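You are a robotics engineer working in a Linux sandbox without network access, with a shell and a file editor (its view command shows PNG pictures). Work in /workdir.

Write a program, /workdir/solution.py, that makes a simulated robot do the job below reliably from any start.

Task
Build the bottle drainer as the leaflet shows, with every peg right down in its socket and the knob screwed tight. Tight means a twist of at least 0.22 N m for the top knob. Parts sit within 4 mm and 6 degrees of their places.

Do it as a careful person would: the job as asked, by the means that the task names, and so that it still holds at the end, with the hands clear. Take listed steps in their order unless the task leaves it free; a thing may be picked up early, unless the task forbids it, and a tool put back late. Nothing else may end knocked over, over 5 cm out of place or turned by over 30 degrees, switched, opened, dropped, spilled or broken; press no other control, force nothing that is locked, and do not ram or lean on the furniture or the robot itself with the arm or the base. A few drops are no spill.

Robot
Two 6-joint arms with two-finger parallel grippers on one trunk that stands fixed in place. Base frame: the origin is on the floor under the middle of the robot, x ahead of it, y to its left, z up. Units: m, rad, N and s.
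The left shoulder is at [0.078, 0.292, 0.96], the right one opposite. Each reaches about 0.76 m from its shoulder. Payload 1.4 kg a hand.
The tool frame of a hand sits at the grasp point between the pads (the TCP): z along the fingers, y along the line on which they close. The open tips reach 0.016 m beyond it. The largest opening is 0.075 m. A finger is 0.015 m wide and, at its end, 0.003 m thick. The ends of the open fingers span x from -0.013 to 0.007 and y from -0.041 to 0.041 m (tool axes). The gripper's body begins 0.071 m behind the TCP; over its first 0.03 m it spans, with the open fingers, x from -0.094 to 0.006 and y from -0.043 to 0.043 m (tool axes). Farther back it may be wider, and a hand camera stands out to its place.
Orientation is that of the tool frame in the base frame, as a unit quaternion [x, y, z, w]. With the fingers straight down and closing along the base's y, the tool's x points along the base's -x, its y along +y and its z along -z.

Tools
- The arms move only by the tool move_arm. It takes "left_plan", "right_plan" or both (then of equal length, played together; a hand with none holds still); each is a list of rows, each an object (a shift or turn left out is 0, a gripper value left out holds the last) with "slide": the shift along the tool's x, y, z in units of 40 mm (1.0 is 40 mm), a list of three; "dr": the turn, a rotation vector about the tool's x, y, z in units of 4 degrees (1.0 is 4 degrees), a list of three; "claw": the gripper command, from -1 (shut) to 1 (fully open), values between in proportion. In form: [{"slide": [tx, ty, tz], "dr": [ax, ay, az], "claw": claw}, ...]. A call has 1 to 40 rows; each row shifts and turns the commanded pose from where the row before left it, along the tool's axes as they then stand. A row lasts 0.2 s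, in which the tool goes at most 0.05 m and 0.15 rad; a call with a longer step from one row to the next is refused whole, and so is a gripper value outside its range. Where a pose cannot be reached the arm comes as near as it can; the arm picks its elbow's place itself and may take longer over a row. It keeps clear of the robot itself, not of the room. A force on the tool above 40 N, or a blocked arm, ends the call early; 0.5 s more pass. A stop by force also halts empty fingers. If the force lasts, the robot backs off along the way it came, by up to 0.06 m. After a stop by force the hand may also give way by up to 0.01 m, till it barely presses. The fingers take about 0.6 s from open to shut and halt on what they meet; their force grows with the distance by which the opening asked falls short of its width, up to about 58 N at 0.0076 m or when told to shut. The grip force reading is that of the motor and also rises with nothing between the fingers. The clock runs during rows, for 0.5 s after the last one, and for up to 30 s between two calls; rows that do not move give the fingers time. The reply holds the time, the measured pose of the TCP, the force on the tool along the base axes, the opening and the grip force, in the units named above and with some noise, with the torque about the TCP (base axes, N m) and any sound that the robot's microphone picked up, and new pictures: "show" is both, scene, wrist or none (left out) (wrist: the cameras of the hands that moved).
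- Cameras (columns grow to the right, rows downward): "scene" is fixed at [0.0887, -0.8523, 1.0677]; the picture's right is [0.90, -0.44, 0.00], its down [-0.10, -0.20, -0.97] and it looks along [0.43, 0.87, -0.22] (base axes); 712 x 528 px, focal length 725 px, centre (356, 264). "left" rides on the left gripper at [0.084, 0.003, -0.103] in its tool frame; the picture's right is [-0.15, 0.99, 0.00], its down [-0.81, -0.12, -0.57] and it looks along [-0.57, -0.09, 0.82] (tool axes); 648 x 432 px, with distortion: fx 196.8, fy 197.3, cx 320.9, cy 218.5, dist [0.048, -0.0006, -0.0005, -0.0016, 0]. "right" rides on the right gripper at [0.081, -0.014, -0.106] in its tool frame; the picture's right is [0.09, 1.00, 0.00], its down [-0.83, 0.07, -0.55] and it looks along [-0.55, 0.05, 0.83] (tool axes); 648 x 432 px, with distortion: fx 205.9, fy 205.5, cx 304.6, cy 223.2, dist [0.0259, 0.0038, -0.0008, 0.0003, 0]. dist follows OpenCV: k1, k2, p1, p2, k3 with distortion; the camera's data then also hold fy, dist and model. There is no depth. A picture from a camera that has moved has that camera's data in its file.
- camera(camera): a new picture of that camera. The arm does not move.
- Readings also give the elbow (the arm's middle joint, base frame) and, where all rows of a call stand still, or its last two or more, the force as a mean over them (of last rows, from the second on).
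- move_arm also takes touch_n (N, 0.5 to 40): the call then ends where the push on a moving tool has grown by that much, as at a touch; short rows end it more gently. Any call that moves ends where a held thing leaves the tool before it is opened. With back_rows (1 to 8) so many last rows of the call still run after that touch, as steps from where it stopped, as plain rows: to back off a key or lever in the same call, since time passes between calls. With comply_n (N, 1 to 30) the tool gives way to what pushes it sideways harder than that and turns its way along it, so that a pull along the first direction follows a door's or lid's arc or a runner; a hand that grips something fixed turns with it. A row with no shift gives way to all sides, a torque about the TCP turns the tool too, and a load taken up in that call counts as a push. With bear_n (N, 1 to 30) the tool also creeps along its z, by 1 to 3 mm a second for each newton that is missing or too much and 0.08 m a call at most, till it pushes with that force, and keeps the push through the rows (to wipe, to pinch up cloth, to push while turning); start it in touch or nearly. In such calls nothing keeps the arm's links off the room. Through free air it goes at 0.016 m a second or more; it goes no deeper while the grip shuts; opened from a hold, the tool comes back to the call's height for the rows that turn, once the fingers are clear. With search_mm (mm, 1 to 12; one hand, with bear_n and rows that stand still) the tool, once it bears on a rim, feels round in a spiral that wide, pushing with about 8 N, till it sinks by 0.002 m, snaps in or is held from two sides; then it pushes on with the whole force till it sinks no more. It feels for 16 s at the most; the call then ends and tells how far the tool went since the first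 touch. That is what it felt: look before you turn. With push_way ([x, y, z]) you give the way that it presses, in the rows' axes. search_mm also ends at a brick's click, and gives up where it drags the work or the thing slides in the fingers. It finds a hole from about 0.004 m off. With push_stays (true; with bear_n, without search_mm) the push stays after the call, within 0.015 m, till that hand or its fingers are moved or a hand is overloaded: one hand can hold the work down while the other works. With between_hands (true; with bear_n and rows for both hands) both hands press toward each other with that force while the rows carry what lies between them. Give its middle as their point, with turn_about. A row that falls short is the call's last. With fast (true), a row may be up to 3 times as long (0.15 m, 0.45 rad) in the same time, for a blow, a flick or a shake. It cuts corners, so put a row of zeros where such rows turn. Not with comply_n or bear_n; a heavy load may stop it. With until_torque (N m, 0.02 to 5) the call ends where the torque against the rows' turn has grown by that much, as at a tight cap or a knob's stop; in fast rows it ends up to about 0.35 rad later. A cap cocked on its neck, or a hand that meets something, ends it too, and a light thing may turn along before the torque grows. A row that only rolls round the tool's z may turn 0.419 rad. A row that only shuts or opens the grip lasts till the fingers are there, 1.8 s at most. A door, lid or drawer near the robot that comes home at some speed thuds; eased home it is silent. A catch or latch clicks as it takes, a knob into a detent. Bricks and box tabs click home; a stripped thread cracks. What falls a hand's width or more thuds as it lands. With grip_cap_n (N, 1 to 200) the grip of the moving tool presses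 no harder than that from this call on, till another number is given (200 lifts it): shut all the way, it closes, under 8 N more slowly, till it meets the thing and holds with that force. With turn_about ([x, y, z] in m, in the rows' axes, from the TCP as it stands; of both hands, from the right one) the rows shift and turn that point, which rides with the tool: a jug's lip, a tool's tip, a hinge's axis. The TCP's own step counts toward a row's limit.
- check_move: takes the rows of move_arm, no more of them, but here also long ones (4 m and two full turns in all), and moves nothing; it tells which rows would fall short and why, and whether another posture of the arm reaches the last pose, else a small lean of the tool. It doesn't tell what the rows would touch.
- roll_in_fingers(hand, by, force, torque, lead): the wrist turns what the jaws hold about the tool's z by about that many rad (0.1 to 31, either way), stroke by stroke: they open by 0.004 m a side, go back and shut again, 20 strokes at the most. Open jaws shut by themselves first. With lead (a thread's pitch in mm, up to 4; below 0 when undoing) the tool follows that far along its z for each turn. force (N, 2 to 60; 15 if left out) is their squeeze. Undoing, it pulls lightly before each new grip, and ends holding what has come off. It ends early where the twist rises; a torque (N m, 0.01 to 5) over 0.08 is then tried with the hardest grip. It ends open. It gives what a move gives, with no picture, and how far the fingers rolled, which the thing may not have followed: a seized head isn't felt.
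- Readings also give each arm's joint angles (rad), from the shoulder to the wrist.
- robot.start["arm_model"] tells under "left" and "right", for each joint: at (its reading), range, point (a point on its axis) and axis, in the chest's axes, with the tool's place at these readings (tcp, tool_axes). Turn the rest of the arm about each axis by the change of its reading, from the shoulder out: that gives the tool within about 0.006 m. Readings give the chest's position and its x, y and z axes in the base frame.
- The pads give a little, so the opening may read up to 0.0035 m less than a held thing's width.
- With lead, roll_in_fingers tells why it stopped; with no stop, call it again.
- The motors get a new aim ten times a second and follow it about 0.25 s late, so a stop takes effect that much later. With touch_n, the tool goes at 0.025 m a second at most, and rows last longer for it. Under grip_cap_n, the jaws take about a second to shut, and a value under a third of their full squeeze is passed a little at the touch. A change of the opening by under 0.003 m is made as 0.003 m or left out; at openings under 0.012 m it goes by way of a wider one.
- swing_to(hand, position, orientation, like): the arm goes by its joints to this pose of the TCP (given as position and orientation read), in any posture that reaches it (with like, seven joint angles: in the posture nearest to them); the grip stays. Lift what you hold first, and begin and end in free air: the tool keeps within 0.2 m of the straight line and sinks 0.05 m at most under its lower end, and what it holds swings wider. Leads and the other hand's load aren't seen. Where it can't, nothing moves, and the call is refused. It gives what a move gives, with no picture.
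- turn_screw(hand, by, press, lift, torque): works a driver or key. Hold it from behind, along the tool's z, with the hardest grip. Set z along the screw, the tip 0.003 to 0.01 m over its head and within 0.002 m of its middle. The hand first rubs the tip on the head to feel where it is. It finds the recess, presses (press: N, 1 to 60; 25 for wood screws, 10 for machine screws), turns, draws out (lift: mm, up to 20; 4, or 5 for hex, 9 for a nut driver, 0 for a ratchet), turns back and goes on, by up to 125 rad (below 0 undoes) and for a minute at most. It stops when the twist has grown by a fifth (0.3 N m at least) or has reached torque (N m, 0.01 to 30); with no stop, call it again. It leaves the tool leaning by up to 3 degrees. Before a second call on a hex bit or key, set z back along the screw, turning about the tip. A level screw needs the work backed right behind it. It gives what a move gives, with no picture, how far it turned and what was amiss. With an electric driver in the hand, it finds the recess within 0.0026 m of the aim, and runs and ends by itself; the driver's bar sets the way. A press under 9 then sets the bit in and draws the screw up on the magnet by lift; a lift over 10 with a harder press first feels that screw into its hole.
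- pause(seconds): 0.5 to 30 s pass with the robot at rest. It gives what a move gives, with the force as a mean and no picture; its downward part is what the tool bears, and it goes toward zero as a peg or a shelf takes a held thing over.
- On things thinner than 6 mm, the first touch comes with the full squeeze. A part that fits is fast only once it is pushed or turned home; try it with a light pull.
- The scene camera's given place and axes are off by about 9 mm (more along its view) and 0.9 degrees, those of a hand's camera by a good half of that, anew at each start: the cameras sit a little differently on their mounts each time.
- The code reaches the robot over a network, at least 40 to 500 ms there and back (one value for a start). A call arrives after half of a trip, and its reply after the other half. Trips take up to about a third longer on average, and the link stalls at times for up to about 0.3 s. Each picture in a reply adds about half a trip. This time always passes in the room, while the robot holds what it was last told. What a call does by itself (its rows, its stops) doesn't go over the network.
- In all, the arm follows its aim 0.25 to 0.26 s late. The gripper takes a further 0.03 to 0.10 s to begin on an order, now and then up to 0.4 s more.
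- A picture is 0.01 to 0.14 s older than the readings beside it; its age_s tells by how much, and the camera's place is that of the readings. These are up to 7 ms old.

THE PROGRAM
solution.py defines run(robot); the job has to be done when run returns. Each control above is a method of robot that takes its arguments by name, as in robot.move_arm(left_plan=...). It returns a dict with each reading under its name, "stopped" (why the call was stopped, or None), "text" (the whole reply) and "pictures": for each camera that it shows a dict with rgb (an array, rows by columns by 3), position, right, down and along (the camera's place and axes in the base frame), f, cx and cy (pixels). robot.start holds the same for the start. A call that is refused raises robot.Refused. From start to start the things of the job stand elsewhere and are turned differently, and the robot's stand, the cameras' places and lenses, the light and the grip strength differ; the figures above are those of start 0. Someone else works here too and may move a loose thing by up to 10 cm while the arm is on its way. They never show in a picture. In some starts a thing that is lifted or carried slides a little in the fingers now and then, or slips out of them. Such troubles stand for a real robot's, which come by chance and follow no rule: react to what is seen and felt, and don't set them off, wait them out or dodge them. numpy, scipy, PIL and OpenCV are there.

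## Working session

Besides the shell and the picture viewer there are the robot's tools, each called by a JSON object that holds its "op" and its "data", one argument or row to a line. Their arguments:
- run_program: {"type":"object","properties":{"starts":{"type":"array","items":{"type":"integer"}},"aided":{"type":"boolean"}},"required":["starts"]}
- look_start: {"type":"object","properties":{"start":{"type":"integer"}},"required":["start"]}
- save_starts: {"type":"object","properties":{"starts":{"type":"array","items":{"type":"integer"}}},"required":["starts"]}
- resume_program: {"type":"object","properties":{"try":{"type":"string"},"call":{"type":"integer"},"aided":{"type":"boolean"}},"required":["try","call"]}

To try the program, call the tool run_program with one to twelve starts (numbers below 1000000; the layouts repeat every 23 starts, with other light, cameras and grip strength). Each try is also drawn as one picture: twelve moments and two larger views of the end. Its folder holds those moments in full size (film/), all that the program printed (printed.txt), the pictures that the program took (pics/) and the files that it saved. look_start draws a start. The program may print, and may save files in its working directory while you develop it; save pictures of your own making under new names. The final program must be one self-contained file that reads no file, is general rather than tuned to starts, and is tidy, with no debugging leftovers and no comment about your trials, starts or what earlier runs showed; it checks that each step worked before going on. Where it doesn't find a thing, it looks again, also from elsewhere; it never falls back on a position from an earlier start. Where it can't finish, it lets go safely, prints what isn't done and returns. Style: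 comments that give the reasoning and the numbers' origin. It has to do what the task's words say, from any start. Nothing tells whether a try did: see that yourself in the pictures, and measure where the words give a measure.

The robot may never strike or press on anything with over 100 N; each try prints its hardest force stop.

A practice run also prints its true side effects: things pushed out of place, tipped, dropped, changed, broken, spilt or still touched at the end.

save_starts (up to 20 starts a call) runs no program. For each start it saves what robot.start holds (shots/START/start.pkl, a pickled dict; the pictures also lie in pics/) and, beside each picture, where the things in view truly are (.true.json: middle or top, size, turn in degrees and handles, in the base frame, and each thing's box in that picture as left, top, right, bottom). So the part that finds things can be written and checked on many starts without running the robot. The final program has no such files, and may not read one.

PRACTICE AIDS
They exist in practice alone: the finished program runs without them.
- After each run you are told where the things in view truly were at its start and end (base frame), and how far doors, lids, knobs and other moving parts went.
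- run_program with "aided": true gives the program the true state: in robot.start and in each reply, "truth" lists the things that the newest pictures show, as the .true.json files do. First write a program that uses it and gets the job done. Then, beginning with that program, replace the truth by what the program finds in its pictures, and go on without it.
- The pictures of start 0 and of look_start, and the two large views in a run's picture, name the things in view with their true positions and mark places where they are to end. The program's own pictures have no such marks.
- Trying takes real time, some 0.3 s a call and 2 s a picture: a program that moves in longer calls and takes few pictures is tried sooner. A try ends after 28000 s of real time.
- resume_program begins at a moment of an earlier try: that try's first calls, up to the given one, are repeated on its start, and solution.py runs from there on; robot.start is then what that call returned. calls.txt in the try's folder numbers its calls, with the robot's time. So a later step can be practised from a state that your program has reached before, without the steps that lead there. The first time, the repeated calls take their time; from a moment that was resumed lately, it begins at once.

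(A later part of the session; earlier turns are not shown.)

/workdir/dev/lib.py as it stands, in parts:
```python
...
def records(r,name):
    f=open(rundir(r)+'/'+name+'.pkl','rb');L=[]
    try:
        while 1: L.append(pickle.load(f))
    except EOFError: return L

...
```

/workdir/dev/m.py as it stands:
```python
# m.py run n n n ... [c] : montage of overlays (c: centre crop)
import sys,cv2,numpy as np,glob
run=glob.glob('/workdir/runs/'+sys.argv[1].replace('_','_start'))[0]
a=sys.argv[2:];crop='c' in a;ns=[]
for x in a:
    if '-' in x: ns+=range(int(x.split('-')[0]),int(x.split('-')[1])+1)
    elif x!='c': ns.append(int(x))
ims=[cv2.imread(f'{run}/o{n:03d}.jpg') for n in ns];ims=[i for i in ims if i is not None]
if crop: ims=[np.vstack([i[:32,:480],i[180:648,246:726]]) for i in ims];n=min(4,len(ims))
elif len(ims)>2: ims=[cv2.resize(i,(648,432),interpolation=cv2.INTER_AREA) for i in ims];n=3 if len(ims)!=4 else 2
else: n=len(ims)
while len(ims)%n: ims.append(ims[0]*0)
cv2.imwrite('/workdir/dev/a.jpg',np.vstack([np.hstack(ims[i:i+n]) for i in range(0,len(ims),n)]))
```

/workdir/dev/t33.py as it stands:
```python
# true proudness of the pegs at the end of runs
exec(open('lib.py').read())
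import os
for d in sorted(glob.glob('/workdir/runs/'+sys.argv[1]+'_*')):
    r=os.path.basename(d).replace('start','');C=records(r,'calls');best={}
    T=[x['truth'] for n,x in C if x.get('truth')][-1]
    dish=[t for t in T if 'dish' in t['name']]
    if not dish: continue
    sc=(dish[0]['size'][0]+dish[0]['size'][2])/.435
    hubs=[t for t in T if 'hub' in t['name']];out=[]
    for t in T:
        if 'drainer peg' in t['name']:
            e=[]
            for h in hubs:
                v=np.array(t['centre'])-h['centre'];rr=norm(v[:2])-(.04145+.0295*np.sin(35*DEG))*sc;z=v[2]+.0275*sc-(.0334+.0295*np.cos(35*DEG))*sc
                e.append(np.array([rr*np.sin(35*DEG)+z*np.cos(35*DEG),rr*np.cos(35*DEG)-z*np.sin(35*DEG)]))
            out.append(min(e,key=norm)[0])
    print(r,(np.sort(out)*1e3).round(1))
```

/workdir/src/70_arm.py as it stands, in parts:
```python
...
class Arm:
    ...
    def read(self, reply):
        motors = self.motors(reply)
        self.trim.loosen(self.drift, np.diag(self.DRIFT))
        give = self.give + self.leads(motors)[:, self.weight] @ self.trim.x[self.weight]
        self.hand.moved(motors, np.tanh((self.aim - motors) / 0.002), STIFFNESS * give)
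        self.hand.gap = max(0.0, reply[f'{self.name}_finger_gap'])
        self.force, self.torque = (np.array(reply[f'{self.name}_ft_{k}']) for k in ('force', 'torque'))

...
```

{"op": "run_program", "data": {
  "starts": [54,55,58,59,60,61,62,63,66,67,68,56],
  "aided": true
}}

```text
start 54: the program ran to its end; ended at 1474 s after 694 calls; force stops 0; side effects: none; picture: runs/032_start54/film.png
truly, at the start (base frame, m): drip dish middle [0.498, -0.079, 0.819], turned 175.0 degrees; green hub middle [0.709, -0.099, 0.74], turned -176.0 degrees; red hub middle [0.715, 0.231, 0.74], turned -47.0 degrees; drainer peg middle [0.485, 0.218, 0.778], turned -60.0 degrees; drainer peg middle [0.536, 0.232, 0.778], turned 7.0 degrees; drainer peg middle [0.498, 0.172, 0.778], turned 140.0 degrees; drainer peg middle [0.549, 0.186, 0.778], turned -133.0 degrees; drainer peg middle [0.51, 0.126, 0.778], turned 114.0 degrees; drainer peg middle [0.561, 0.14, 0.778], turned -148.0 degrees; drainer peg middle [0.443, -0.362, 0.778], turned -44.0 degrees; drainer peg middle [0.489, -0.335, 0.778], turned -135.0 degrees; drainer peg middle [0.468, -0.403, 0.778], turned 32.0 degrees; drainer peg middle [0.513, -0.376, 0.778], turned 11.0 degrees; drainer peg middle [0.492, -0.445, 0.778], turned -171.0 degrees; drainer peg middle [0.538, -0.417, 0.778], turned -166.0 degrees; wooden spacer middle [0.703, -0.498, 0.74], turned 90.0 degrees
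truly, at the end (base frame, m): drip dish middle [0.458, -0.066, 0.819], turned -84.0 degrees; green hub middle [0.458, -0.067, 0.772], turned -85.0 degrees; red hub middle [0.458, -0.066, 0.889], turned 96.0 degrees; drainer peg middle [0.401, -0.041, 0.804], turned 65.0 degrees; drainer peg middle [0.484, -0.008, 0.92], turned -119.0 degrees; drainer peg middle [0.431, -0.124, 0.92], turned -91.0 degrees; drainer peg middle [0.42, -0.015, 0.92], turned 130.0 degrees; drainer peg middle [0.495, -0.117, 0.92], turned -102.0 degrees; drainer peg middle [0.395, -0.072, 0.92], turned 170.0 degrees; drainer peg middle [0.408, -0.103, 0.804], turned 99.0 degrees; drainer peg middle [0.452, -0.005, 0.804], turned 59.0 degrees; drainer peg middle [0.509, -0.03, 0.804], turned 180.0 degrees; drainer peg middle [0.519, -0.059, 0.921], turned -141.0 degrees; drainer peg middle [0.515, -0.092, 0.804], turned -1.0 degrees; drainer peg middle [0.464, -0.129, 0.804], turned 29.0 degrees; wooden spacer middle [0.457, -0.067, 0.831], turned -64.0 degrees
Trying to fit peg 3 in the green hub: there is no clear way for the arm.
Trying to fit the knob: the knob has not caught the thread.
Trying to fit peg 5 in the red hub: there is no clear way for the arm.
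The drainer is built.

start 55: the program ran to its end; ended at 1367 s after 701 calls; force stops 0; side effects: none; picture: runs/032_start55/film.png
truly, at the start (base frame, m): drip dish middle [0.525, -0.076, 0.826], turned 67.0 degrees; green hub middle [0.65, 0.177, 0.756], turned -29.0 degrees; red hub middle [0.644, -0.296, 0.756], turned -112.0 degrees; drainer peg middle [0.504, 0.236, 0.789], turned 115.0 degrees; drainer peg middle [0.544, 0.212, 0.789], turned -21.0 degrees; drainer peg middle [0.482, 0.199, 0.789], turned 166.0 degrees; drainer peg middle [0.523, 0.175, 0.789], turned -3.0 degrees; drainer peg middle [0.461, 0.163, 0.789], turned -104.0 degrees; drainer peg middle [0.501, 0.139, 0.789], turned -3.0 degrees; drainer peg middle [0.405, -0.245, 0.789], turned 162.0 degrees; drainer peg middle [0.452, -0.238, 0.789], turned -76.0 degrees; drainer peg middle [0.411, -0.287, 0.789], turned 161.0 degrees; drainer peg middle [0.458, -0.28, 0.789], turned 107.0 degrees; drainer peg middle [0.417, -0.329, 0.789], turned -110.0 degrees; drainer peg middle [0.464, -0.322, 0.789], turned 164.0 degrees; wooden spacer middle [0.542, -0.246, 0.756], turned 128.0 degrees
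truly, at the end (base frame, m): drip dish middle [0.475, -0.027, 0.826], turned -50.0 degrees; green hub middle [0.475, -0.027, 0.784], turned -113.0 degrees; red hub middle [0.474, -0.026, 0.888], turned -170.0 degrees; drainer peg middle [0.497, 0.024, 0.812], turned -99.0 degrees; drainer peg middle [0.527, -0.046, 0.915], turned -114.0 degrees; drainer peg middle [0.517, 0.01, 0.915], turned 72.0 degrees; drainer peg middle [0.465, 0.029, 0.915], turned -120.0 degrees; drainer peg middle [0.508, -0.071, 0.812], turned 77.0 degrees; drainer peg middle [0.53, -0.02, 0.812], turned -125.0 degrees; drainer peg middle [0.442, 0.018, 0.812], turned 26.0 degrees; drainer peg middle [0.431, -0.061, 0.916], turned -133.0 degrees; drainer peg middle [0.42, -0.033, 0.812], turned 58.0 degrees; drainer peg middle [0.484, -0.081, 0.916], turned 107.0 degrees; drainer peg middle [0.453, -0.077, 0.812], turned -148.0 degrees; drainer peg middle [0.422, -0.007, 0.916], turned 167.0 degrees; wooden spacer middle [0.475, -0.026, 0.836], turned 46.0 degrees
Trying to screw the knob tight: the way is beyond the right arm's reach.
The drainer is built.

start 58: the program ran to its end; ended at 1505 s after 766 calls; force stops 0; side effects: none; picture: runs/032_start58/film.png
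truly, at the start (base frame, m): drip dish middle [0.584, -0.067, 0.836], turned -83.0 degrees; green hub middle [0.64, 0.221, 0.758], turned 178.0 degrees; red hub middle [0.71, -0.33, 0.758], turned 96.0 degrees; drainer peg middle [0.437, 0.236, 0.795], turned -169.0 degrees; drainer peg middle [0.489, 0.241, 0.795], turned 149.0 degrees; drainer peg middle [0.441, 0.189, 0.795], turned 142.0 degrees; drainer peg middle [0.494, 0.194, 0.795], turned -53.0 degrees; drainer peg middle [0.445, 0.142, 0.795], turned 79.0 degrees; drainer peg middle [0.498, 0.147, 0.795], turned 10.0 degrees; drainer peg middle [0.476, -0.282, 0.795], turned 145.0 degrees; drainer peg middle [0.527, -0.294, 0.795], turned 31.0 degrees; drainer peg middle [0.465, -0.328, 0.795], turned -72.0 degrees; drainer peg middle [0.516, -0.34, 0.795], turned 35.0 degrees; drainer peg middle [0.454, -0.373, 0.795], turned 96.0 degrees; drainer peg middle [0.505, -0.386, 0.795], turned -46.0 degrees; wooden spacer middle [0.616, -0.392, 0.758], turned 164.0 degrees
truly, at the end (base frame, m): drip dish middle [0.529, -0.008, 0.836], turned 2.0 degrees; green hub middle [0.528, -0.008, 0.79], turned -118.0 degrees; red hub middle [0.529, -0.007, 0.905], turned -57.0 degrees; drainer peg middle [0.584, -0.036, 0.936], turned 66.0 degrees; drainer peg middle [0.5, -0.063, 0.821], turned -160.0 degrees; drainer peg middle [0.526, 0.055, 0.936], turned -5.0 degrees; drainer peg middle [0.467, -0.011, 0.821], turned 40.0 degrees; drainer peg middle [0.531, -0.07, 0.936], turned 60.0 degrees; drainer peg middle [0.581, 0.026, 0.936], turned -108.0 degrees; drainer peg middle [0.477, -0.04, 0.937], turned 129.0 degrees; drainer peg middle [0.557, 0.046, 0.821], turned -154.0 degrees; drainer peg middle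 [0.474, 0.021, 0.936], turned -173.0 degrees; drainer peg middle [0.59, -0.006, 0.821], turned 120.0 degrees; drainer peg middle [0.496, 0.044, 0.821], turned -52.0 degrees; drainer peg middle [0.561, -0.06, 0.821], turned 51.0 degrees; wooden spacer middle [0.528, -0.008, 0.847], turned 10.0 degrees
Trying to fit peg 5 in the green hub: the peg did not go in.
The drainer is built.

start 59: the program ran to its end; ended at 1468 s after 763 calls; force stops 0; side effects: none; picture: runs/032_start59/film.png
truly, at the start (base frame, m): drip dish middle [0.602, -0.205, 0.818], turned -175.0 degrees; green hub middle [0.675, -0.404, 0.742], turned -21.0 degrees; red hub middle [0.295, -0.08, 0.742], turned -44.0 degrees; drainer peg middle [0.401, 0.221, 0.778], turned -180.0 degrees; drainer peg middle [0.451, 0.21, 0.778], turned 150.0 degrees; drainer peg middle [0.391, 0.175, 0.778], turned 107.0 degrees; drainer peg middle [0.442, 0.164, 0.778], turned 4.0 degrees; drainer peg middle [0.381, 0.13, 0.778], turned 69.0 degrees; drainer peg middle [0.432, 0.119, 0.778], turned -66.0 degrees; drainer peg middle [0.284, -0.23, 0.778], turned 94.0 degrees; drainer peg middle [0.334, -0.219, 0.778], turned -90.0 degrees; drainer peg middle [0.294, -0.276, 0.778], turned 28.0 degrees; drainer peg middle [0.344, -0.265, 0.778], turned 112.0 degrees; drainer peg middle [0.304, -0.321, 0.778], turned 38.0 degrees; drainer peg middle [0.354, -0.31, 0.778], turned -63.0 degrees; wooden spacer middle [0.442, 0.024, 0.742], turned -27.0 degrees
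truly, at the end (base frame, m): drip dish middle [0.594, -0.181, 0.818], turned -173.0 degrees; green hub middle [0.594, -0.181, 0.773], turned 8.0 degrees; red hub middle [0.594, -0.181, 0.887], turned 68.0 degrees; drainer peg middle [0.651, -0.205, 0.917], turned -8.0 degrees; drainer peg middle [0.545, -0.218, 0.917], turned 113.0 degrees; drainer peg middle [0.654, -0.173, 0.804], turned 140.0 degrees; drainer peg middle [0.585, -0.119, 0.917], turned 130.0 degrees; drainer peg middle [0.571, -0.238, 0.804], turned -5.0 degrees; drainer peg middle [0.556, -0.133, 0.804], turned -95.0 degrees; drainer peg middle [0.602, -0.242, 0.918], turned -38.0 degrees; drainer peg middle [0.534, -0.19, 0.804], turned -91.0 degrees; drainer peg middle [0.537, -0.158, 0.918], turned -102.0 degrees; drainer peg middle [0.631, -0.229, 0.804], turned -170.0 degrees; drainer peg middle [0.642, -0.144, 0.918], turned -81.0 degrees; drainer peg middle [0.617, -0.125, 0.804], turned 86.0 degrees; wooden spacer middle [0.593, -0.18, 0.83], turned 70.0 degrees
Trying to fit the knob: the knob may have slid in the fingers.
The drainer is built.

start 60: the program ran to its end; ended at 1478 s after 707 calls; force stops 0; side effects: none; picture: runs/032_start60/film.png
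truly, at the start (base frame, m): drip dish middle [0.481, 0.071, 0.819], turned -48.0 degrees; green hub middle [0.629, -0.188, 0.75], turned 65.0 degrees; red hub middle [0.613, 0.404, 0.75], turned 172.0 degrees; drainer peg middle [0.424, 0.374, 0.782], turned 65.0 degrees; drainer peg middle [0.47, 0.379, 0.782], turned -105.0 degrees; drainer peg middle [0.428, 0.332, 0.782], turned 49.0 degrees; drainer peg middle [0.475, 0.337, 0.782], turned 161.0 degrees; drainer peg middle [0.433, 0.29, 0.782], turned 74.0 degrees; drainer peg middle [0.479, 0.295, 0.782], turned -178.0 degrees; drainer peg middle [0.456, -0.149, 0.782], turned 61.0 degrees; drainer peg middle [0.503, -0.151, 0.782], turned 72.0 degrees; drainer peg middle [0.454, -0.191, 0.782], turned -138.0 degrees; drainer peg middle [0.501, -0.193, 0.782], turned 165.0 degrees; drainer peg middle [0.453, -0.234, 0.782], turned -141.0 degrees; drainer peg middle [0.499, -0.235, 0.782], turned 7.0 degrees; wooden spacer middle [0.673, -0.3, 0.75], turned -44.0 degrees
truly, at the end (base frame, m): drip dish middle [0.504, 0.096, 0.819], turned 2.0 degrees; green hub middle [0.504, 0.095, 0.778], turned 121.0 degrees; red hub middle [0.504, 0.096, 0.88], turned -58.0 degrees; drainer peg middle [0.449, 0.094, 0.806], turned 92.0 degrees; drainer peg middle [0.475, 0.142, 0.806], turned -66.0 degrees; drainer peg middle [0.552, 0.126, 0.908], turned -106.0 degrees; drainer peg middle [0.457, 0.066, 0.908], turned 113.0 degrees; drainer peg middle [0.502, 0.152, 0.908], turned -93.0 degrees; drainer peg middle [0.553, 0.07, 0.908], turned 59.0 degrees; drainer peg middle [0.478, 0.047, 0.806], turned 84.0 degrees; drainer peg middle [0.53, 0.143, 0.806], turned 25.0 degrees; drainer peg middle [0.456,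 0.122, 0.908], turned 10.0 degrees; drainer peg middle [0.559, 0.097, 0.806], turned -106.0 degrees; drainer peg middle [0.506, 0.041, 0.908], turned 22.0 degrees; wooden spacer middle [0.504, 0.095, 0.829], turned 109.0 degrees; top knob middle [0.504, 0.096, 0.922], turned -83.0 degrees
Trying to fit peg 6 in the green hub: the peg did not go in.
Trying to screw the knob tight: the way is beyond the left arm's reach.
Trying to screw the knob tight: the way is beyond the left arm's reach.
Trying to screw the knob tight: the way is beyond the left arm's reach.
The drainer is built.

start 61: the program ran to its end; ended at 1549 s after 769 calls; force stops 0; side effects: none; picture: runs/032_start61/film.png
truly, at the start (base frame, m): drip dish middle [0.595, -0.077, 0.828], turned -104.0 degrees; green hub middle [0.639, 0.211, 0.756], turned 86.0 degrees; red hub middle [0.5, -0.515, 0.756], turned -70.0 degrees; drainer peg middle [0.393, 0.215, 0.79], turned 91.0 degrees; drainer peg middle [0.442, 0.212, 0.79], turned 69.0 degrees; drainer peg middle [0.391, 0.171, 0.79], turned -126.0 degrees; drainer peg middle [0.439, 0.169, 0.79], turned 30.0 degrees; drainer peg middle [0.389, 0.128, 0.79], turned 131.0 degrees; drainer peg middle [0.437, 0.125, 0.79], turned 149.0 degrees; drainer peg middle [0.462, -0.275, 0.79], turned 166.0 degrees; drainer peg middle [0.509, -0.265, 0.79], turned -20.0 degrees; drainer peg middle [0.47, -0.317, 0.79], turned 104.0 degrees; drainer peg middle [0.517, -0.308, 0.79], turned -76.0 degrees; drainer peg middle [0.478, -0.36, 0.79], turned 46.0 degrees; drainer peg middle [0.526, -0.351, 0.79], turned -33.0 degrees; wooden spacer middle [0.626, -0.322, 0.756], turned 75.0 degrees
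truly, at the end (base frame, m): drip dish middle [0.523, -0.005, 0.828], turned -74.0 degrees; green hub middle [0.523, -0.005, 0.785], turned 104.0 degrees; red hub middle [0.523, -0.005, 0.892], turned 166.0 degrees; drainer peg middle [0.509, 0.05, 0.814], turned 109.0 degrees; drainer peg middle [0.468, 0.011, 0.814], turned 83.0 degrees; drainer peg middle [0.578, 0.011, 0.92], turned 32.0 degrees; drainer peg middle [0.564, -0.046, 0.92], turned -177.0 degrees; drainer peg middle [0.482, -0.044, 0.814], turned -173.0 degrees; drainer peg middle [0.536, -0.06, 0.814], turned 120.0 degrees; drainer peg middle [0.536, 0.05, 0.921], turned 15.0 degrees; drainer peg middle [0.577, -0.021, 0.814], turned 74.0 degrees; drainer peg middle [0.564, 0.035, 0.814], turned -80.0 degrees; drainer peg middle [0.468, -0.02, 0.921], turned -126.0 degrees; drainer peg middle [0.482, 0.034, 0.921], turned -16.0 degrees; drainer peg middle [0.509, -0.06, 0.921], turned -13.0 degrees; top knob middle [0.523, -0.005, 0.935], turned -134.0 degrees
The drainer is built.

start 62: the program ran to its end; ended at 2614 s after 1102 calls; force stops 0; side effects: none; picture: runs/032_start62/film.png
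truly, at the start (base frame, m): drip dish middle [0.626, -0.054, 0.823], turned -66.0 degrees; green hub middle [0.65, -0.518, 0.75], turned -173.0 degrees; red hub middle [0.703, 0.227, 0.75], turned -142.0 degrees; drainer peg middle [0.378, 0.188, 0.785], turned -63.0 degrees; drainer peg middle [0.411, 0.224, 0.785], turned -28.0 degrees; drainer peg middle [0.411, 0.158, 0.785], turned 71.0 degrees; drainer peg middle [0.444, 0.194, 0.785], turned -10.0 degrees; drainer peg middle [0.443, 0.128, 0.785], turned -94.0 degrees; drainer peg middle [0.477, 0.164, 0.785], turned -27.0 degrees; drainer peg middle [0.404, -0.28, 0.785], turned 129.0 degrees; drainer peg middle [0.442, -0.249, 0.785], turned 98.0 degrees; drainer peg middle [0.431, -0.314, 0.785], turned 151.0 degrees; drainer peg middle [0.47, -0.284, 0.785], turned 79.0 degrees; drainer peg middle [0.459, -0.349, 0.785], turned -100.0 degrees; drainer peg middle [0.497, -0.318, 0.785], turned 153.0 degrees; wooden spacer middle [0.615, 0.375, 0.75], turned -18.0 degrees
truly, at the end (base frame, m): drip dish middle [0.465, -0.044, 0.823], turned 131.0 degrees; green hub middle [0.466, -0.044, 0.78], turned 71.0 degrees; red hub middle [0.465, -0.044, 0.888], turned -170.0 degrees; drainer peg middle [0.378, 0.188, 0.785], turned -63.0 degrees; drainer peg middle [0.411, 0.224, 0.785], turned -28.0 degrees; drainer peg middle [0.411, 0.158, 0.785], turned 71.0 degrees; drainer peg middle [0.444, 0.194, 0.785], turned -10.0 degrees; drainer peg middle [0.503, -0.087, 0.809], turned 106.0 degrees; drainer peg middle [0.476, 0.164, 0.785], turned -27.0 degrees; drainer peg middle [0.408, -0.054, 0.809], turned 45.0 degrees; drainer peg middle [0.441, -0.25, 0.785], turned 97.0 degrees; drainer peg middle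 [0.428, 0.0, 0.809], turned 71.0 degrees; drainer peg middle [0.447, -0.098, 0.809], turned 132.0 degrees; drainer peg middle [0.522, -0.033, 0.809], turned 153.0 degrees; drainer peg middle [0.485, 0.011, 0.809], turned 29.0 degrees; wooden spacer middle [0.466, -0.044, 0.834], turned -44.0 degrees
Trying to fit the knob: the knob may have slid in the fingers.
Trying to fit the knob: the knob is not in its seat.
Trying to fit the knob: the knob can't be found.
Trying to fit the knob: the knob can't be found.
Trying to fit the knob: the knob can't be found.
Trying to fit the knob: the knob can't be found.
Trying to fit the knob: the knob can't be found.
Trying to fit the knob: the knob can't be found.
Trying to fit the knob: the knob is not where it was.
Trying to fit the knob: the knob can't be found.
Trying to fit the knob: the knob can't be found.
Trying to fit the knob: the knob can't be found.
Not done: fit the knob; screw the knob tight; fit peg 1 in the red hub; fit peg 2 in the red hub; fit peg 3 in the red hub; fit peg 4 in the red hub; fit peg 5 in the red hub; fit peg 6 in the red hub; look over the red hub; get every peg of the red hub right down

start 63: the program ran to its end; ended at 1394 s after 718 calls; force stops 0; side effects: none; picture: runs/032_start63/film.png
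truly, at the start (base frame, m): drip dish middle [0.527, -0.103, 0.83], turned -41.0 degrees; green hub middle [0.418, -0.515, 0.755], turned -23.0 degrees; red hub middle [0.611, 0.199, 0.755], turned -103.0 degrees; drainer peg middle [0.438, 0.235, 0.791], turned 122.0 degrees; drainer peg middle [0.488, 0.231, 0.791], turned 49.0 degrees; drainer peg middle [0.434, 0.189, 0.791], turned 81.0 degrees; drainer peg middle [0.485, 0.185, 0.791], turned 35.0 degrees; drainer peg middle [0.431, 0.144, 0.791], turned -137.0 degrees; drainer peg middle [0.481, 0.14, 0.791], turned -141.0 degrees; drainer peg middle [0.41, -0.297, 0.791], turned 42.0 degrees; drainer peg middle [0.461, -0.301, 0.791], turned -22.0 degrees; drainer peg middle [0.407, -0.343, 0.791], turned 22.0 degrees; drainer peg middle [0.458, -0.346, 0.791], turned -115.0 degrees; drainer peg middle [0.404, -0.389, 0.791], turned 86.0 degrees; drainer peg middle [0.455, -0.392, 0.791], turned 141.0 degrees; wooden spacer middle [0.556, -0.283, 0.755], turned 78.0 degrees
truly, at the end (base frame, m): drip dish middle [0.524, -0.101, 0.83], turned 68.0 degrees; green hub middle [0.525, -0.101, 0.785], turned -172.0 degrees; red hub middle [0.524, -0.101, 0.897], turned 128.0 degrees; drainer peg middle [0.465, -0.11, 0.816], turned -130.0 degrees; drainer peg middle [0.58, -0.123, 0.927], turned -78.0 degrees; drainer peg middle [0.572, -0.063, 0.927], turned -61.0 degrees; drainer peg middle [0.532, -0.161, 0.927], turned -6.0 degrees; drainer peg middle [0.488, -0.054, 0.816], turned 12.0 degrees; drainer peg middle [0.476, -0.138, 0.927], turned -177.0 degrees; drainer peg middle [0.469, -0.078, 0.928], turned -72.0 degrees; drainer peg middle [0.502, -0.157, 0.816], turned 155.0 degrees; drainer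 peg middle [0.517, -0.042, 0.928], turned -92.0 degrees; drainer peg middle [0.547, -0.046, 0.816], turned 111.0 degrees; drainer peg middle [0.561, -0.148, 0.816], turned -142.0 degrees; drainer peg middle [0.583, -0.093, 0.816], turned -48.0 degrees; wooden spacer middle [0.524, -0.101, 0.841], turned -98.0 degrees
Trying to fit peg 4 in the green hub: there is no clear way for the arm.
Trying to fit the knob: the knob may have slid in the fingers.
The drainer is built.

start 66: the program ran to its end; ended at 1504 s after 759 calls; force stops 0; side effects: none; picture: runs/032_start66/film.png
truly, at the start (base frame, m): drip dish middle [0.526, -0.074, 0.82], turned -20.0 degrees; green hub middle [0.28, 0.03, 0.742], turned 139.0 degrees; red hub middle [0.552, -0.337, 0.742], turned -143.0 degrees; drainer peg middle [0.403, 0.256, 0.779], turned 64.0 degrees; drainer peg middle [0.454, 0.242, 0.779], turned 116.0 degrees; drainer peg middle [0.391, 0.21, 0.779], turned 120.0 degrees; drainer peg middle [0.442, 0.196, 0.779], turned -132.0 degrees; drainer peg middle [0.379, 0.164, 0.779], turned -165.0 degrees; drainer peg middle [0.43, 0.15, 0.779], turned 78.0 degrees; drainer peg middle [0.266, -0.293, 0.779], turned -106.0 degrees; drainer peg middle [0.317, -0.282, 0.779], turned 125.0 degrees; drainer peg middle [0.276, -0.34, 0.779], turned 170.0 degrees; drainer peg middle [0.328, -0.328, 0.779], turned -84.0 degrees; drainer peg middle [0.287, -0.386, 0.779], turned -3.0 degrees; drainer peg middle [0.338, -0.374, 0.779], turned -125.0 degrees; wooden spacer middle [0.662, 0.119, 0.742], turned -108.0 degrees
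truly, at the end (base frame, m): drip dish middle [0.516, -0.047, 0.82], turned 108.0 degrees; green hub middle [0.516, -0.047, 0.773], turned -132.0 degrees; red hub middle [0.516, -0.047, 0.889], turned 108.0 degrees; drainer peg middle [0.529, 0.015, 0.92], turned -106.0 degrees; drainer peg middle [0.576, -0.027, 0.92], turned -22.0 degrees; drainer peg middle [0.475, -0.093, 0.805], turned -134.0 degrees; drainer peg middle [0.455, -0.035, 0.805], turned 42.0 degrees; drainer peg middle [0.557, -0.001, 0.805], turned -79.0 degrees; drainer peg middle [0.497, 0.011, 0.805], turned -122.0 degrees; drainer peg middle [0.562, -0.089, 0.921], turned -170.0 degrees; drainer peg middle [0.456, -0.067, 0.921], turned 126.0 degrees; drainer peg middle [0.503, -0.108, 0.921], turned -112.0 degrees; drainer peg middle [0.469, -0.006, 0.921], turned -150.0 degrees; drainer peg middle [0.535, -0.106, 0.805], turned -134.0 degrees; drainer peg middle [0.576, -0.06, 0.805], turned 63.0 degrees; wooden spacer middle [0.516, -0.047, 0.831], turned 76.0 degrees
Trying to fit the knob: the knob is not where it was.
Trying to fit the knob: the knob may have slid in the fingers.
The drainer is built.

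start 67: the program ran to its end; ended at 1757 s after 779 calls; force stops 0; side effects: none; picture: runs/032_start67/film.png
truly, at the start (base frame, m): drip dish middle [0.632, -0.088, 0.813], turned -174.0 degrees; green hub middle [0.58, 0.162, 0.743], turned -147.0 degrees; red hub middle [0.691, -0.268, 0.743], turned 170.0 degrees; drainer peg middle [0.436, 0.263, 0.776], turned 135.0 degrees; drainer peg middle [0.482, 0.252, 0.776], turned -35.0 degrees; drainer peg middle [0.427, 0.221, 0.776], turned -84.0 degrees; drainer peg middle [0.473, 0.211, 0.776], turned -97.0 degrees; drainer peg middle [0.417, 0.18, 0.776], turned 89.0 degrees; drainer peg middle [0.463, 0.169, 0.776], turned -171.0 degrees; drainer peg middle [0.458, -0.204, 0.776], turned -88.0 degrees; drainer peg middle [0.504, -0.213, 0.776], turned 31.0 degrees; drainer peg middle [0.449, -0.246, 0.776], turned -57.0 degrees; drainer peg middle [0.496, -0.255, 0.776], turned 45.0 degrees; drainer peg middle [0.441, -0.287, 0.776], turned 132.0 degrees; drainer peg middle [0.487, -0.297, 0.776], turned -57.0 degrees; wooden spacer middle [0.484, -0.11, 0.743], turned -102.0 degrees
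truly, at the end (base frame, m): drip dish middle [0.592, -0.103, 0.813], turned 159.0 degrees; green hub middle [0.592, -0.103, 0.772], turned 157.0 degrees; red hub middle [0.592, -0.103, 0.875], turned -15.0 degrees; drainer peg middle [0.632, -0.142, 0.903], turned -61.0 degrees; drainer peg middle [0.538, -0.118, 0.903], turned -68.0 degrees; drainer peg middle [0.578, -0.157, 0.903], turned 90.0 degrees; drainer peg middle [0.552, -0.063, 0.903], turned 131.0 degrees; drainer peg middle [0.585, -0.048, 0.8], turned 42.0 degrees; drainer peg middle [0.607, -0.048, 0.903], turned -42.0 degrees; drainer peg middle [0.541, -0.082, 0.8], turned -152.0 degrees; drainer peg middle [0.548, -0.136, 0.8], turned -66.0 degrees; drainer peg middle [0.643, -0.124, 0.8], turned 53.0 degrees; drainer peg middle [0.636, -0.069, 0.8], turned 136.0 degrees; drainer peg middle [0.599, -0.158, 0.8], turned 168.0 degrees; drainer peg middle [0.645, -0.088, 0.904], turned 142.0 degrees; wooden spacer middle [0.593, -0.102, 0.823], turned 75.0 degrees
Trying to fit the red hub: the red hub did not go in.
The drainer is built.

start 68: the program ran to its end; ended at 1573 s after 798 calls; force stops 0; side effects: none; picture: runs/032_start68/film.png
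truly, at the start (base frame, m): drip dish middle [0.551, -0.066, 0.815], turned -169.0 degrees; green hub middle [0.379, -0.281, 0.744], turned -169.0 degrees; red hub middle [0.567, 0.334, 0.744], turned 112.0 degrees; drainer peg middle [0.48, 0.194, 0.778], turned -156.0 degrees; drainer peg middle [0.528, 0.197, 0.778], turned -98.0 degrees; drainer peg middle [0.483, 0.151, 0.778], turned 91.0 degrees; drainer peg middle [0.531, 0.154, 0.778], turned -84.0 degrees; drainer peg middle [0.485, 0.108, 0.778], turned -156.0 degrees; drainer peg middle [0.534, 0.111, 0.778], turned 66.0 degrees; drainer peg middle [0.482, -0.266, 0.778], turned 7.0 degrees; drainer peg middle [0.529, -0.278, 0.778], turned 37.0 degrees; drainer peg middle [0.471, -0.308, 0.778], turned 54.0 degrees; drainer peg middle [0.518, -0.32, 0.778], turned 158.0 degrees; drainer peg middle [0.461, -0.35, 0.778], turned 171.0 degrees; drainer peg middle [0.507, -0.362, 0.778], turned 78.0 degrees; wooden spacer middle [0.626, -0.286, 0.744], turned 69.0 degrees
truly, at the end (base frame, m): drip dish middle [0.518, 0.038, 0.815], turned 70.0 degrees; green hub middle [0.518, 0.039, 0.773], turned 127.0 degrees; red hub middle [0.518, 0.038, 0.879], turned 10.0 degrees; drainer peg middle [0.552, -0.007, 0.802], turned 138.0 degrees; drainer peg middle [0.508, 0.095, 0.907], turned 140.0 degrees; drainer peg middle [0.562, 0.076, 0.907], turned -29.0 degrees; drainer peg middle [0.572, 0.018, 0.907], turned -167.0 degrees; drainer peg middle [0.496, -0.014, 0.802], turned 123.0 degrees; drainer peg middle [0.546, 0.177, 0.778], turned 54.0 degrees; drainer peg middle [0.465, 0.058, 0.908], turned -118.0 degrees; drainer peg middle [0.462, 0.032, 0.802], turned 13.0 degrees; drainer peg middle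 [0.52, -0.345, 0.778], turned -1.0 degrees; drainer peg middle [0.574, 0.045, 0.802], turned 91.0 degrees; drainer peg middle [0.484, 0.084, 0.802], turned 66.0 degrees; drainer peg middle [0.54, 0.09, 0.802], turned -5.0 degrees; wooden spacer middle [0.519, 0.038, 0.826], turned 17.0 degrees
Trying to screw the knob tight: the way is beyond the right arm's reach.
Trying to screw the knob tight: the way is beyond the right arm's reach.
Trying to screw the knob tight: the way is beyond the right arm's reach.
Trying to screw the knob tight: the way is beyond the right arm's reach.
Trying to screw the knob tight: the way is beyond the right arm's reach.
Trying to screw the knob tight: the way is beyond the left arm's reach.
Trying to fit peg 1 in the red hub: the peg is not where it was.
Trying to fit peg 5 in the red hub: the peg is not where it was.
Trying to fit peg 5 in the red hub: the fingers missed the peg.
Trying to fit peg 5 in the red hub: the fingers missed the peg.
Trying to fit peg 5 in the red hub: the peg is not where it was.
Trying to fit peg 5 in the red hub: the fingers missed the peg.
Trying to fit peg 5 in the red hub: the fingers missed the peg.
Trying to fit peg 5 in the red hub: the fingers missed the peg.
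Trying to fit peg 5 in the red hub: the fingers missed the peg.
Trying to fit peg 5 in the red hub: the fingers missed the peg.
Trying to fit peg 5 in the red hub: the fingers missed the peg.
Trying to fit peg 5 in the red hub: the fingers missed the peg.
Trying to fit peg 5 in the red hub: the fingers missed the peg.
Not done: fit peg 5 in the red hub; fit peg 6 in the red hub; look over the red hub; get every peg of the red hub right down

start 56: the program ran to its end; ended at 1409 s after 698 calls; force stops 0; side effects: none; picture: runs/032_start56/film.png
truly, at the start (base frame, m): drip dish middle [0.463, -0.101, 0.826], turned 106.0 degrees; green hub middle [0.66, 0.106, 0.748], turned 45.0 degrees; red hub middle [0.73, -0.125, 0.748], turned 87.0 degrees; drainer peg middle [0.516, 0.182, 0.785], turned -96.0 degrees; drainer peg middle [0.563, 0.158, 0.785], turned 30.0 degrees; drainer peg middle [0.494, 0.139, 0.785], turned 12.0 degrees; drainer peg middle [0.541, 0.115, 0.785], turned -84.0 degrees; drainer peg middle [0.473, 0.097, 0.785], turned -92.0 degrees; drainer peg middle [0.52, 0.073, 0.785], turned -110.0 degrees; drainer peg middle [0.455, -0.333, 0.785], turned -141.0 degrees; drainer peg middle [0.508, -0.333, 0.785], turned -73.0 degrees; drainer peg middle [0.455, -0.38, 0.785], turned 136.0 degrees; drainer peg middle [0.508, -0.38, 0.785], turned 19.0 degrees; drainer peg middle [0.454, -0.428, 0.785], turned 141.0 degrees; drainer peg middle [0.507, -0.428, 0.785], turned -129.0 degrees; wooden spacer middle [0.587, 0.218, 0.748], turned 131.0 degrees
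truly, at the end (base frame, m): drip dish middle [0.465, -0.079, 0.826], turned 145.0 degrees; green hub middle [0.465, -0.08, 0.78], turned 84.0 degrees; red hub middle [0.465, -0.08, 0.896], turned -155.0 degrees; drainer peg middle [0.471, -0.018, 0.812], turned -71.0 degrees; drainer peg middle [0.402, -0.073, 0.927], turned -10.0 degrees; drainer peg middle [0.408, -0.105, 0.812], turned -1.0 degrees; drainer peg middle [0.428, -0.132, 0.927], turned 86.0 degrees; drainer peg middle [0.415, -0.043, 0.812], turned -77.0 degrees; drainer peg middle [0.491, -0.137, 0.927], turned 34.0 degrees; drainer peg middle [0.458, -0.141, 0.812], turned -68.0 degrees; drainer peg middle [0.501, -0.029, 0.928], turned 146.0 degrees; drainer peg middle [0.515, -0.116, 0.812], turned -163.0 degrees; drainer peg middle [0.526, -0.086, 0.928], turned -93.0 degrees; drainer peg middle [0.521, -0.055, 0.812], turned -114.0 degrees; drainer peg middle [0.439, -0.023, 0.928], turned 69.0 degrees; wooden spacer middle [0.466, -0.079, 0.838], turned -127.0 degrees
Trying to fit the knob: the knob may have slid in the fingers.
Trying to screw the knob tight: the way is beyond the right arm's reach.
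The drainer is built.
```

```bash
cd /workdir/dev; python t33.py 032 | cut -c1-110; grep -v -E "^LAG|cand |vs truth" ../runs/032_start62/dbg.txt | grep -A62 "done fit the red hub" | sed -E 's/ (peg|rac|gre|spa)!? [0-9.]+\/[0-9]+//g' | cut -c1-170
```

```text
032_54 [-0.2 -0.  -0.   0.1  0.3  0.3  0.3  0.4  0.4  0.5  0.6  0.8]
032_55 [-0.7 -0.5 -0.5 -0.3 -0.2 -0.1 -0.1 -0.  -0.   0.   0.2  0.2]
032_56 [-0.3 -0.2 -0.2 -0.2 -0.   0.2  0.3  0.3  0.4  0.4  0.4  0.6]
032_58 [-0.5 -0.5 -0.4 -0.2 -0.2 -0.1 -0.1  0.1  0.1  0.1  0.6  0.6]
032_59 [-0.6 -0.3 -0.3 -0.3 -0.2 -0.2 -0.2  0.1  0.1  0.3  0.3  0.3]
032_60 [-0.5 -0.1 -0.1 -0.1  0.1  0.1  0.1  0.2  0.4  0.6  0.7  1. ]
032_61 [-0.6 -0.3 -0.2 -0.2 -0.2 -0.2 -0.2 -0.1 -0.1  0.1  0.2  0.2]
032_62 [ -0.9  -0.7  -0.6  -0.1  -0.    0.3  65.9  66.4  67.   84.   89.2 103.8]
032_63 [-0.1  0.   0.3  0.3  0.3  0.3  0.4  0.5  0.6  0.7  1.1  1.2]
032_66 [-0.1  0.1  0.2  0.2  0.4  0.4  0.5  0.6  0.6  0.7  0.7  1.2]
032_67 [-0.4 -0.3 -0.3 -0.2 -0.2 -0.1  0.   0.1  0.2  0.4  0.5  0.7]
032_68 [ -0.5  -0.1  -0.    0.    0.    0.    0.1   0.2   0.5   0.6  28.8 168.2]
done fit the red hub 712.0
   costs [np.float64(3.4)] ('right', 50)
   better place [0.   0.   0.   0.   0.07 0.09 0.1  0.09 0.1  0.09 0.08 0.07 0.06 0.1  0.09 0.08 0.07 0.06 0.05 0.04 0.08 0.08 0.07 0.06 0.05 0.05 0.   0.06 0.06 0.05 0.0
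   swing plan red hub 0 [-0.018 -0.008  0.   ] left 0.5 1 50
P70 c345 t720 left confirm<grasp<shove [0.1 0.4 0.4] dis 0.75/569 red 0.73/360 kno 0.62/22 z 0.7262 s 0.981
P71 c347 t723 left confirm<close_in<grasp [ 0.2 -0.5 -0.1] dis 0.77/858 red 0.72/295 kno 0.63/23 z 0.7262 s 0.981
   at grasp [-1.  -0.2 -0.8]
   shut 0.0272 0.0275
   walk 1 3.0 9.6 [ 3.3 -0.   2.5] [14.4 -0.3  0.6] -0.02 0.0
   likeliest dish [404]
P72 c352 t730 left let_go<shove<plan [-0.1  0.3  0.1] dis 0.77/863 red 0.71/290 kno 0.60/35 z 0.7262 s 0.981
   turned 0 [ 0.557 -0.006]
   costs [np.float64(2.1)] ('right', 50)
   better place [0. 0. 0. 0. 0. 0. 0. 0. 0. 0. 0. 0. 0. 0. 0. 0. 0. 0. 0. 0. 0. 0. 0. 0. 0. 0. 0. 0. 0. 0. 0.]
P73 c356 t751 right confirm<grasp<take [-0.1  0.   0.1] kno 0.67/72 z 0.7262 s 0.981
P74 c358 t754 right confirm<close_in<grasp [0.1 0.3 0.1] kno 0.67/61 z 0.7262 s 0.981
   at grasp [ 0.6  0.4 -0.1]
   shut 0.0342 0.0328
P75 c361 t758 right watch<lift<fetch [-0.   0.1  0. ] kno 0.69/46 z 0.7263 s 0.981
   in hand [17.1  0.  24.3] [-0.749  0.001 -0.663] x [ -0.8   0.    0.1   7.3 -21.6   5.2] gap 0.0341
   second try 1 False [31.291  0.64 ] [37.456  0.748]
P76 c363 t764 right watch<enter<fill [ 2.1 -4.8 -1.5] dis 0.57/548 red 0.57/407 kno 0.65/46 z 0.7252 s 0.982
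   in hand [16.9  0.1 24.3] [-0.741 -0.004 -0.671] x [ -1.    0.1   0.1 -28.7 -33.1 -20.2] gap 0.034
   second try 1 False [30.031  0.563] [35.72   0.704]
   at 30 [ 1.2  5.9 28.3]
P77 c365 t767 right watch<enter<fill [0.9 1.  1.1] dis 0.76/698 red 0.70/421 kno 0.45/48 z 0.7252 s 0.982
   in hand [16.7  0.1 24.5] [-0.733 -0.005 -0.68 ] x [ -1.3   0.1   0.3 -46.5 -45.1 -34.5] gap 0.034
   second try 1 True [29.961  0.527] [26.707  0.489]
TROUBLE fit the knob the knob may have slid in the fingers P 77 c 365 watch<enter<fill<<lambda><persist
P78 c369 t782 left cross_check<fill<<lambda> [0.2 0.  0. ] dis 0.63/605 red 0.59/182 kno 0.78/32 z 0.7252 s 0.982
   likeliest knob [15, 15, 15, 15, 16, 16, 16]
   crossed 0.79 32 [-0.7  0.   2.2] [-0.5  2.   0.5]
P79 c370 t782 right cross_check<fill<<lambda> [ 0.6 -0.   0. ] dis 0.67/904 red 0.61/276 kno 0.67/43 z 0.7251 s 0.982
   in hand [16.4  0.2 25.9] [-0.763 -0.008 -0.647] x [  -4.5    0.1    5.    -2.1 -141.5    4.2] gap 0.0341
P80 c373 t796 right watch<enter<fill [-0.5  0.4  0.3] dis 0.75/539 red 0.71/402 kno 0.69/44 z 0.7250 s 0.982
   in hand [16.3  0.1 25.8] [-0.755 -0.006 -0.656] x [  -4.6    0.     4.9   -0.8 -153.4    2.2] gap 0.0341
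   at 30 [-1.2 -0.6 29.2]
P81 c375 t799 right watch<enter<fill [-0.2  0.5  0.5] dis 0.76/654 red 0.70/422 kno 0.67/45 z 0.7246 s 0.982
   in hand [16.2  0.2 25.8] [-0.746 -0.006 -0.666] x [  -4.7    0.     4.9   -1.3 -167.     2.2] gap 0.0342
   at 10 [-0.4  0.6 11. ]
   near [ 1.3 -0.7  6.1]
   near [ 0.5 -0.3  2.8]
   near [-0.3  0.8  1.7]
   on stud [0.  0.7 1.5] [3.6 1.3 2.4]
   swung [-1.2 -1.5  2.2] [0.07 0.01 0.  ] 0.0341
   pulled 0.7 [-1.5 -1.4 -1. ]
   >> move_arm 382 ['heard: thud']
P82 c383 t811 right release<fill<<lambda> [ 0.5 -0.   0.4] dis 0.71/767 red 0.73/390 kno 0.09/60 z 0.7245 s 0.982
   likeliest knob [-12, -12, -12, -13, -14, -14]
   proud 6.0 0.1 61 0.5
P83 c386 t818 right look_at<settle<fill [0.6 0.3 0.4] red 0.64/286 kno 0.11/64 z 0.7245 s 0.982
   likeliest knob [-13, -14, -13, -12, -11, -11]
   proud 19.0 0.13 64 0.6
P84 c389 t832 left look_at<settle<fill [0.2 0.  0.4] red 0.67/281 kno 0.06/66 z 0.7244 s 0.982
   likeliest knob [-14, -14, -14, -14, -14, -14]
   proud 21.4 0.09 66 0.6
P85 c392 t845 right look_at<settle<fill [ 0.1 -0.4 -0.1] red 0.66/273 kno 0.11/65 z 0.7245 s 0.982
   likeliest knob [-12, -11, -12, -12, -12, -12]
   proud 4.0 0.13 66 0.6
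TROUBLE fit the knob the knob is not in its seat P 85 c 392 settle<fill<<lambda><persist
P86 c394 t848 right look_at<seek<fetch [-0.2 -0.  -0. ] dis 0.68/824 red 0.69/242 z 0.7244 s 0.982
P87 c396 t852 right look_at<seek<fetch [0.3 0.1 0.5] dis 0.71/923 red 0.74/298 z 0.7243 s 0.982
P88 c398 t857 right look_at<seek<fetch [ 0.9  1.1 -0.3] dis 0.70/1012 red 0.69/341 z 0.7244 s 0.982
```

```bash
cd /workdir/dev; python m.py 032_62 73 74 75 76 77 78 81 82 c; cp a.jpg a1.jpg; python m.py 032_62 86 88; grep -h -E "pulled|on stud|swung" ../runs/03[12]*/dbg.txt | grep -B2 pulled | grep -v "^--" | paste - - - | cut -c1-170; python - <<'E'
exec(open('lib.py').read())
C=records('032_62','calls');last=None
for i,(n,x) in enumerate(C):
    L=[(t['centre'],t.get('tilt'),t.get('yaw')) for t in x.get('truth') or [] if 'knob' in t['name']]
    if L and L!=last: print(i,L);last=L
E
```

```text
   on stud [-0.6  0.2 -0.5] [ 2.9 -2.8  1.4]	   swung [-2.6  0.8  2.4] [ 0.06 -0.05  0.05] 0.0332	   pulled -0.7 [-0.8 -0.5 -3. ]
   on stud [-0.  -0.5  0.3] [1.7 0.9 2.4]	   swung [-1.  -2.7  1.9] [ 0.11 -0.16  0.07] 0.0358	   pulled -0.1 [ 1.3 -1.7 -6.7]
   on stud [-0.1 -0.   3.2] [-1.1  1.1  3.6]	   swung [-4.2  0.8  0.8] [ 0.05 -0.12  0.14] 0.0358	   pulled -1.0 [-4.6 -0.4 -3.9]
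   on stud [-1.1 -2.8 -0.5] [2.3 0.2 4.4]	   swung [-1.8 -2.5  2.3] [0.18 0.   0.01] 0.0353	   pulled -0.4 [-2.5 -1.9 -6. ]
   on stud [ 0.8 -0.5  0.4] [-3.6  3.1  2.7]	   swung [-1.3  0.9  1.8] [-0.1   0.08  0.05] 0.0371	   pulled -0.1 [-3.3  2.1 -4. ]
   on stud [0.4 0.  1.3] [2.1 0.3 3.5]	   swung [-1.  -0.2  0.8] [0.01 0.04 0.06] 0.0342	   pulled 0.4 [ 0.4 -3.2 -5.7]
   on stud [-0.3 -0.5 -0. ] [ 1.8 -1.5  2.8]	   swung [-2.6  1.4  2.6] [-0.06  0.16 -0.07] 0.0331	   pulled -1.0 [-1.3 -0.5 -7.5]
   on stud [-0.1 -0.6  0.3] [3.7 2.6 3.5]	   swung [-2.5 -2.9  2.6] [ 0.03 -0.05  0.08] 0.0345	   pulled -0.5 [-3.5 -3.5 -3.9]
   on stud [ 1.3 -0.2  0.3] [-2.3 -1.8  3.6]	   swung [-1.5 -1.7  1.7] [-0.08 -0.07  0.05] 0.035	   pulled -0.7 [-0.1 -2.5 -5.6]
   on stud [-2.8 -1.8  1.7] [3.2 1.  5.8]	   swung [-1.6 -1.9  2.2] [ 0.49 -0.19  0.24] 0.0356	   pulled -0.1 [-2.8 -3.2 -4.6]
   on stud [ 1.1  0.4 -0.8] [0.1 1.3 2.6]	   swung [-2.5 -0.9  1.9] [-0.05 -0.03  0.07] 0.0367	   pulled 7.9 [-0.5  0.9 -1.6]
   on stud [-1.1 -1.1 -1.7] [-1.1  1.3  3.4]	   swung [-3.1  1.8  3.4] [-0.03 -0.03  0.01] 0.0367	   pulled 0.1 [-0.1 -0.7 -8.7]
   on stud [-0.9  0.5  1.4] [ 0.2 -2.6  6.4]	   swung [-1.8  1.3  3.4] [-0.06  0.    0.05] 0.0327	   pulled -0.6 [-3.2  1.4 -4.3]
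   on stud [-0.3  0.6  0.5] [ 0.  -0.5  5.1]	   swung [-2.  -2.1  2.8] [ 0.04 -0.12  0.07] 0.035	   pulled -0.7 [ 4.2  0.6 -8.1]
   on stud [ 0.2 -1.4 -0. ] [-0.3  0.6  5.1]	   swung [-2.5  0.9  2.3] [ 0.01  0.15 -0.05] 0.0363	   pulled -0.2 [-2.  -0.3 -3.2]
   on stud [ 0.6 -0.4  1. ] [ 4.9 -0.3  3.2]	   swung [-2.4 -0.7  3. ] [ 0.08 -0.11  0.12] 0.0359	   pulled 0.1 [ 0.3 -1.  -6.7]
   on stud [ 0.7 -0.2 -0.2] [-1.1 -0.1  5.6]	   swung [-2.3 -1.1  3.3] [-0.06  0.01  0.05] 0.0326	   pulled 1.0 [  1.5  -2.8 -10.5]
   on stud [-0.1  0.2  1.7] [-4.   1.2  5. ]	   swung [-3.3  2.2  2.5] [-0.04 -0.09  0.01] 0.0337	   pulled -0.2 [-3.7  0.2 -6.6]
   on stud [0.  0.7 1.5] [3.6 1.3 2.4]	   swung [-1.2 -1.5  2.2] [0.07 0.01 0.  ] 0.0341	   pulled 0.7 [-1.5 -1.4 -1. ]
   on stud [-0.3  0.1  0.6] [ 1.8 -0.3  4. ]	   swung [-0.8 -1.3  2.2] [-0.09  0.04  0.06] 0.0355	   pulled 0.2 [ 0.2 -2.2 -5.4]
   on stud [-1.9  0.7  1.2] [-3.1 -1.4  1.8]	   swung [-4.9 -2.8  3.3] [ 0.12 -0.2   0.06] 0.0364	   pulled -0.2 [-2.3 -4.1 -4.7]
   on stud [-0.1  0.2  1.7] [1.7 0.3 1.6]	   swung [-2.6 -1.1  2.6] [-0.08 -0.02 -0.02] 0.0328	   pulled 1.2 [-1.2 -2.9 -7.6]
   on stud [0.  0.2 2.2] [ 1.3 -1.9  4.3]	   swung [-3.7  2.2  1.9] [-0.06 -0.19  0.04] 0.033	   pulled 0.8 [ 0.6 -0.3 -5.1]
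```

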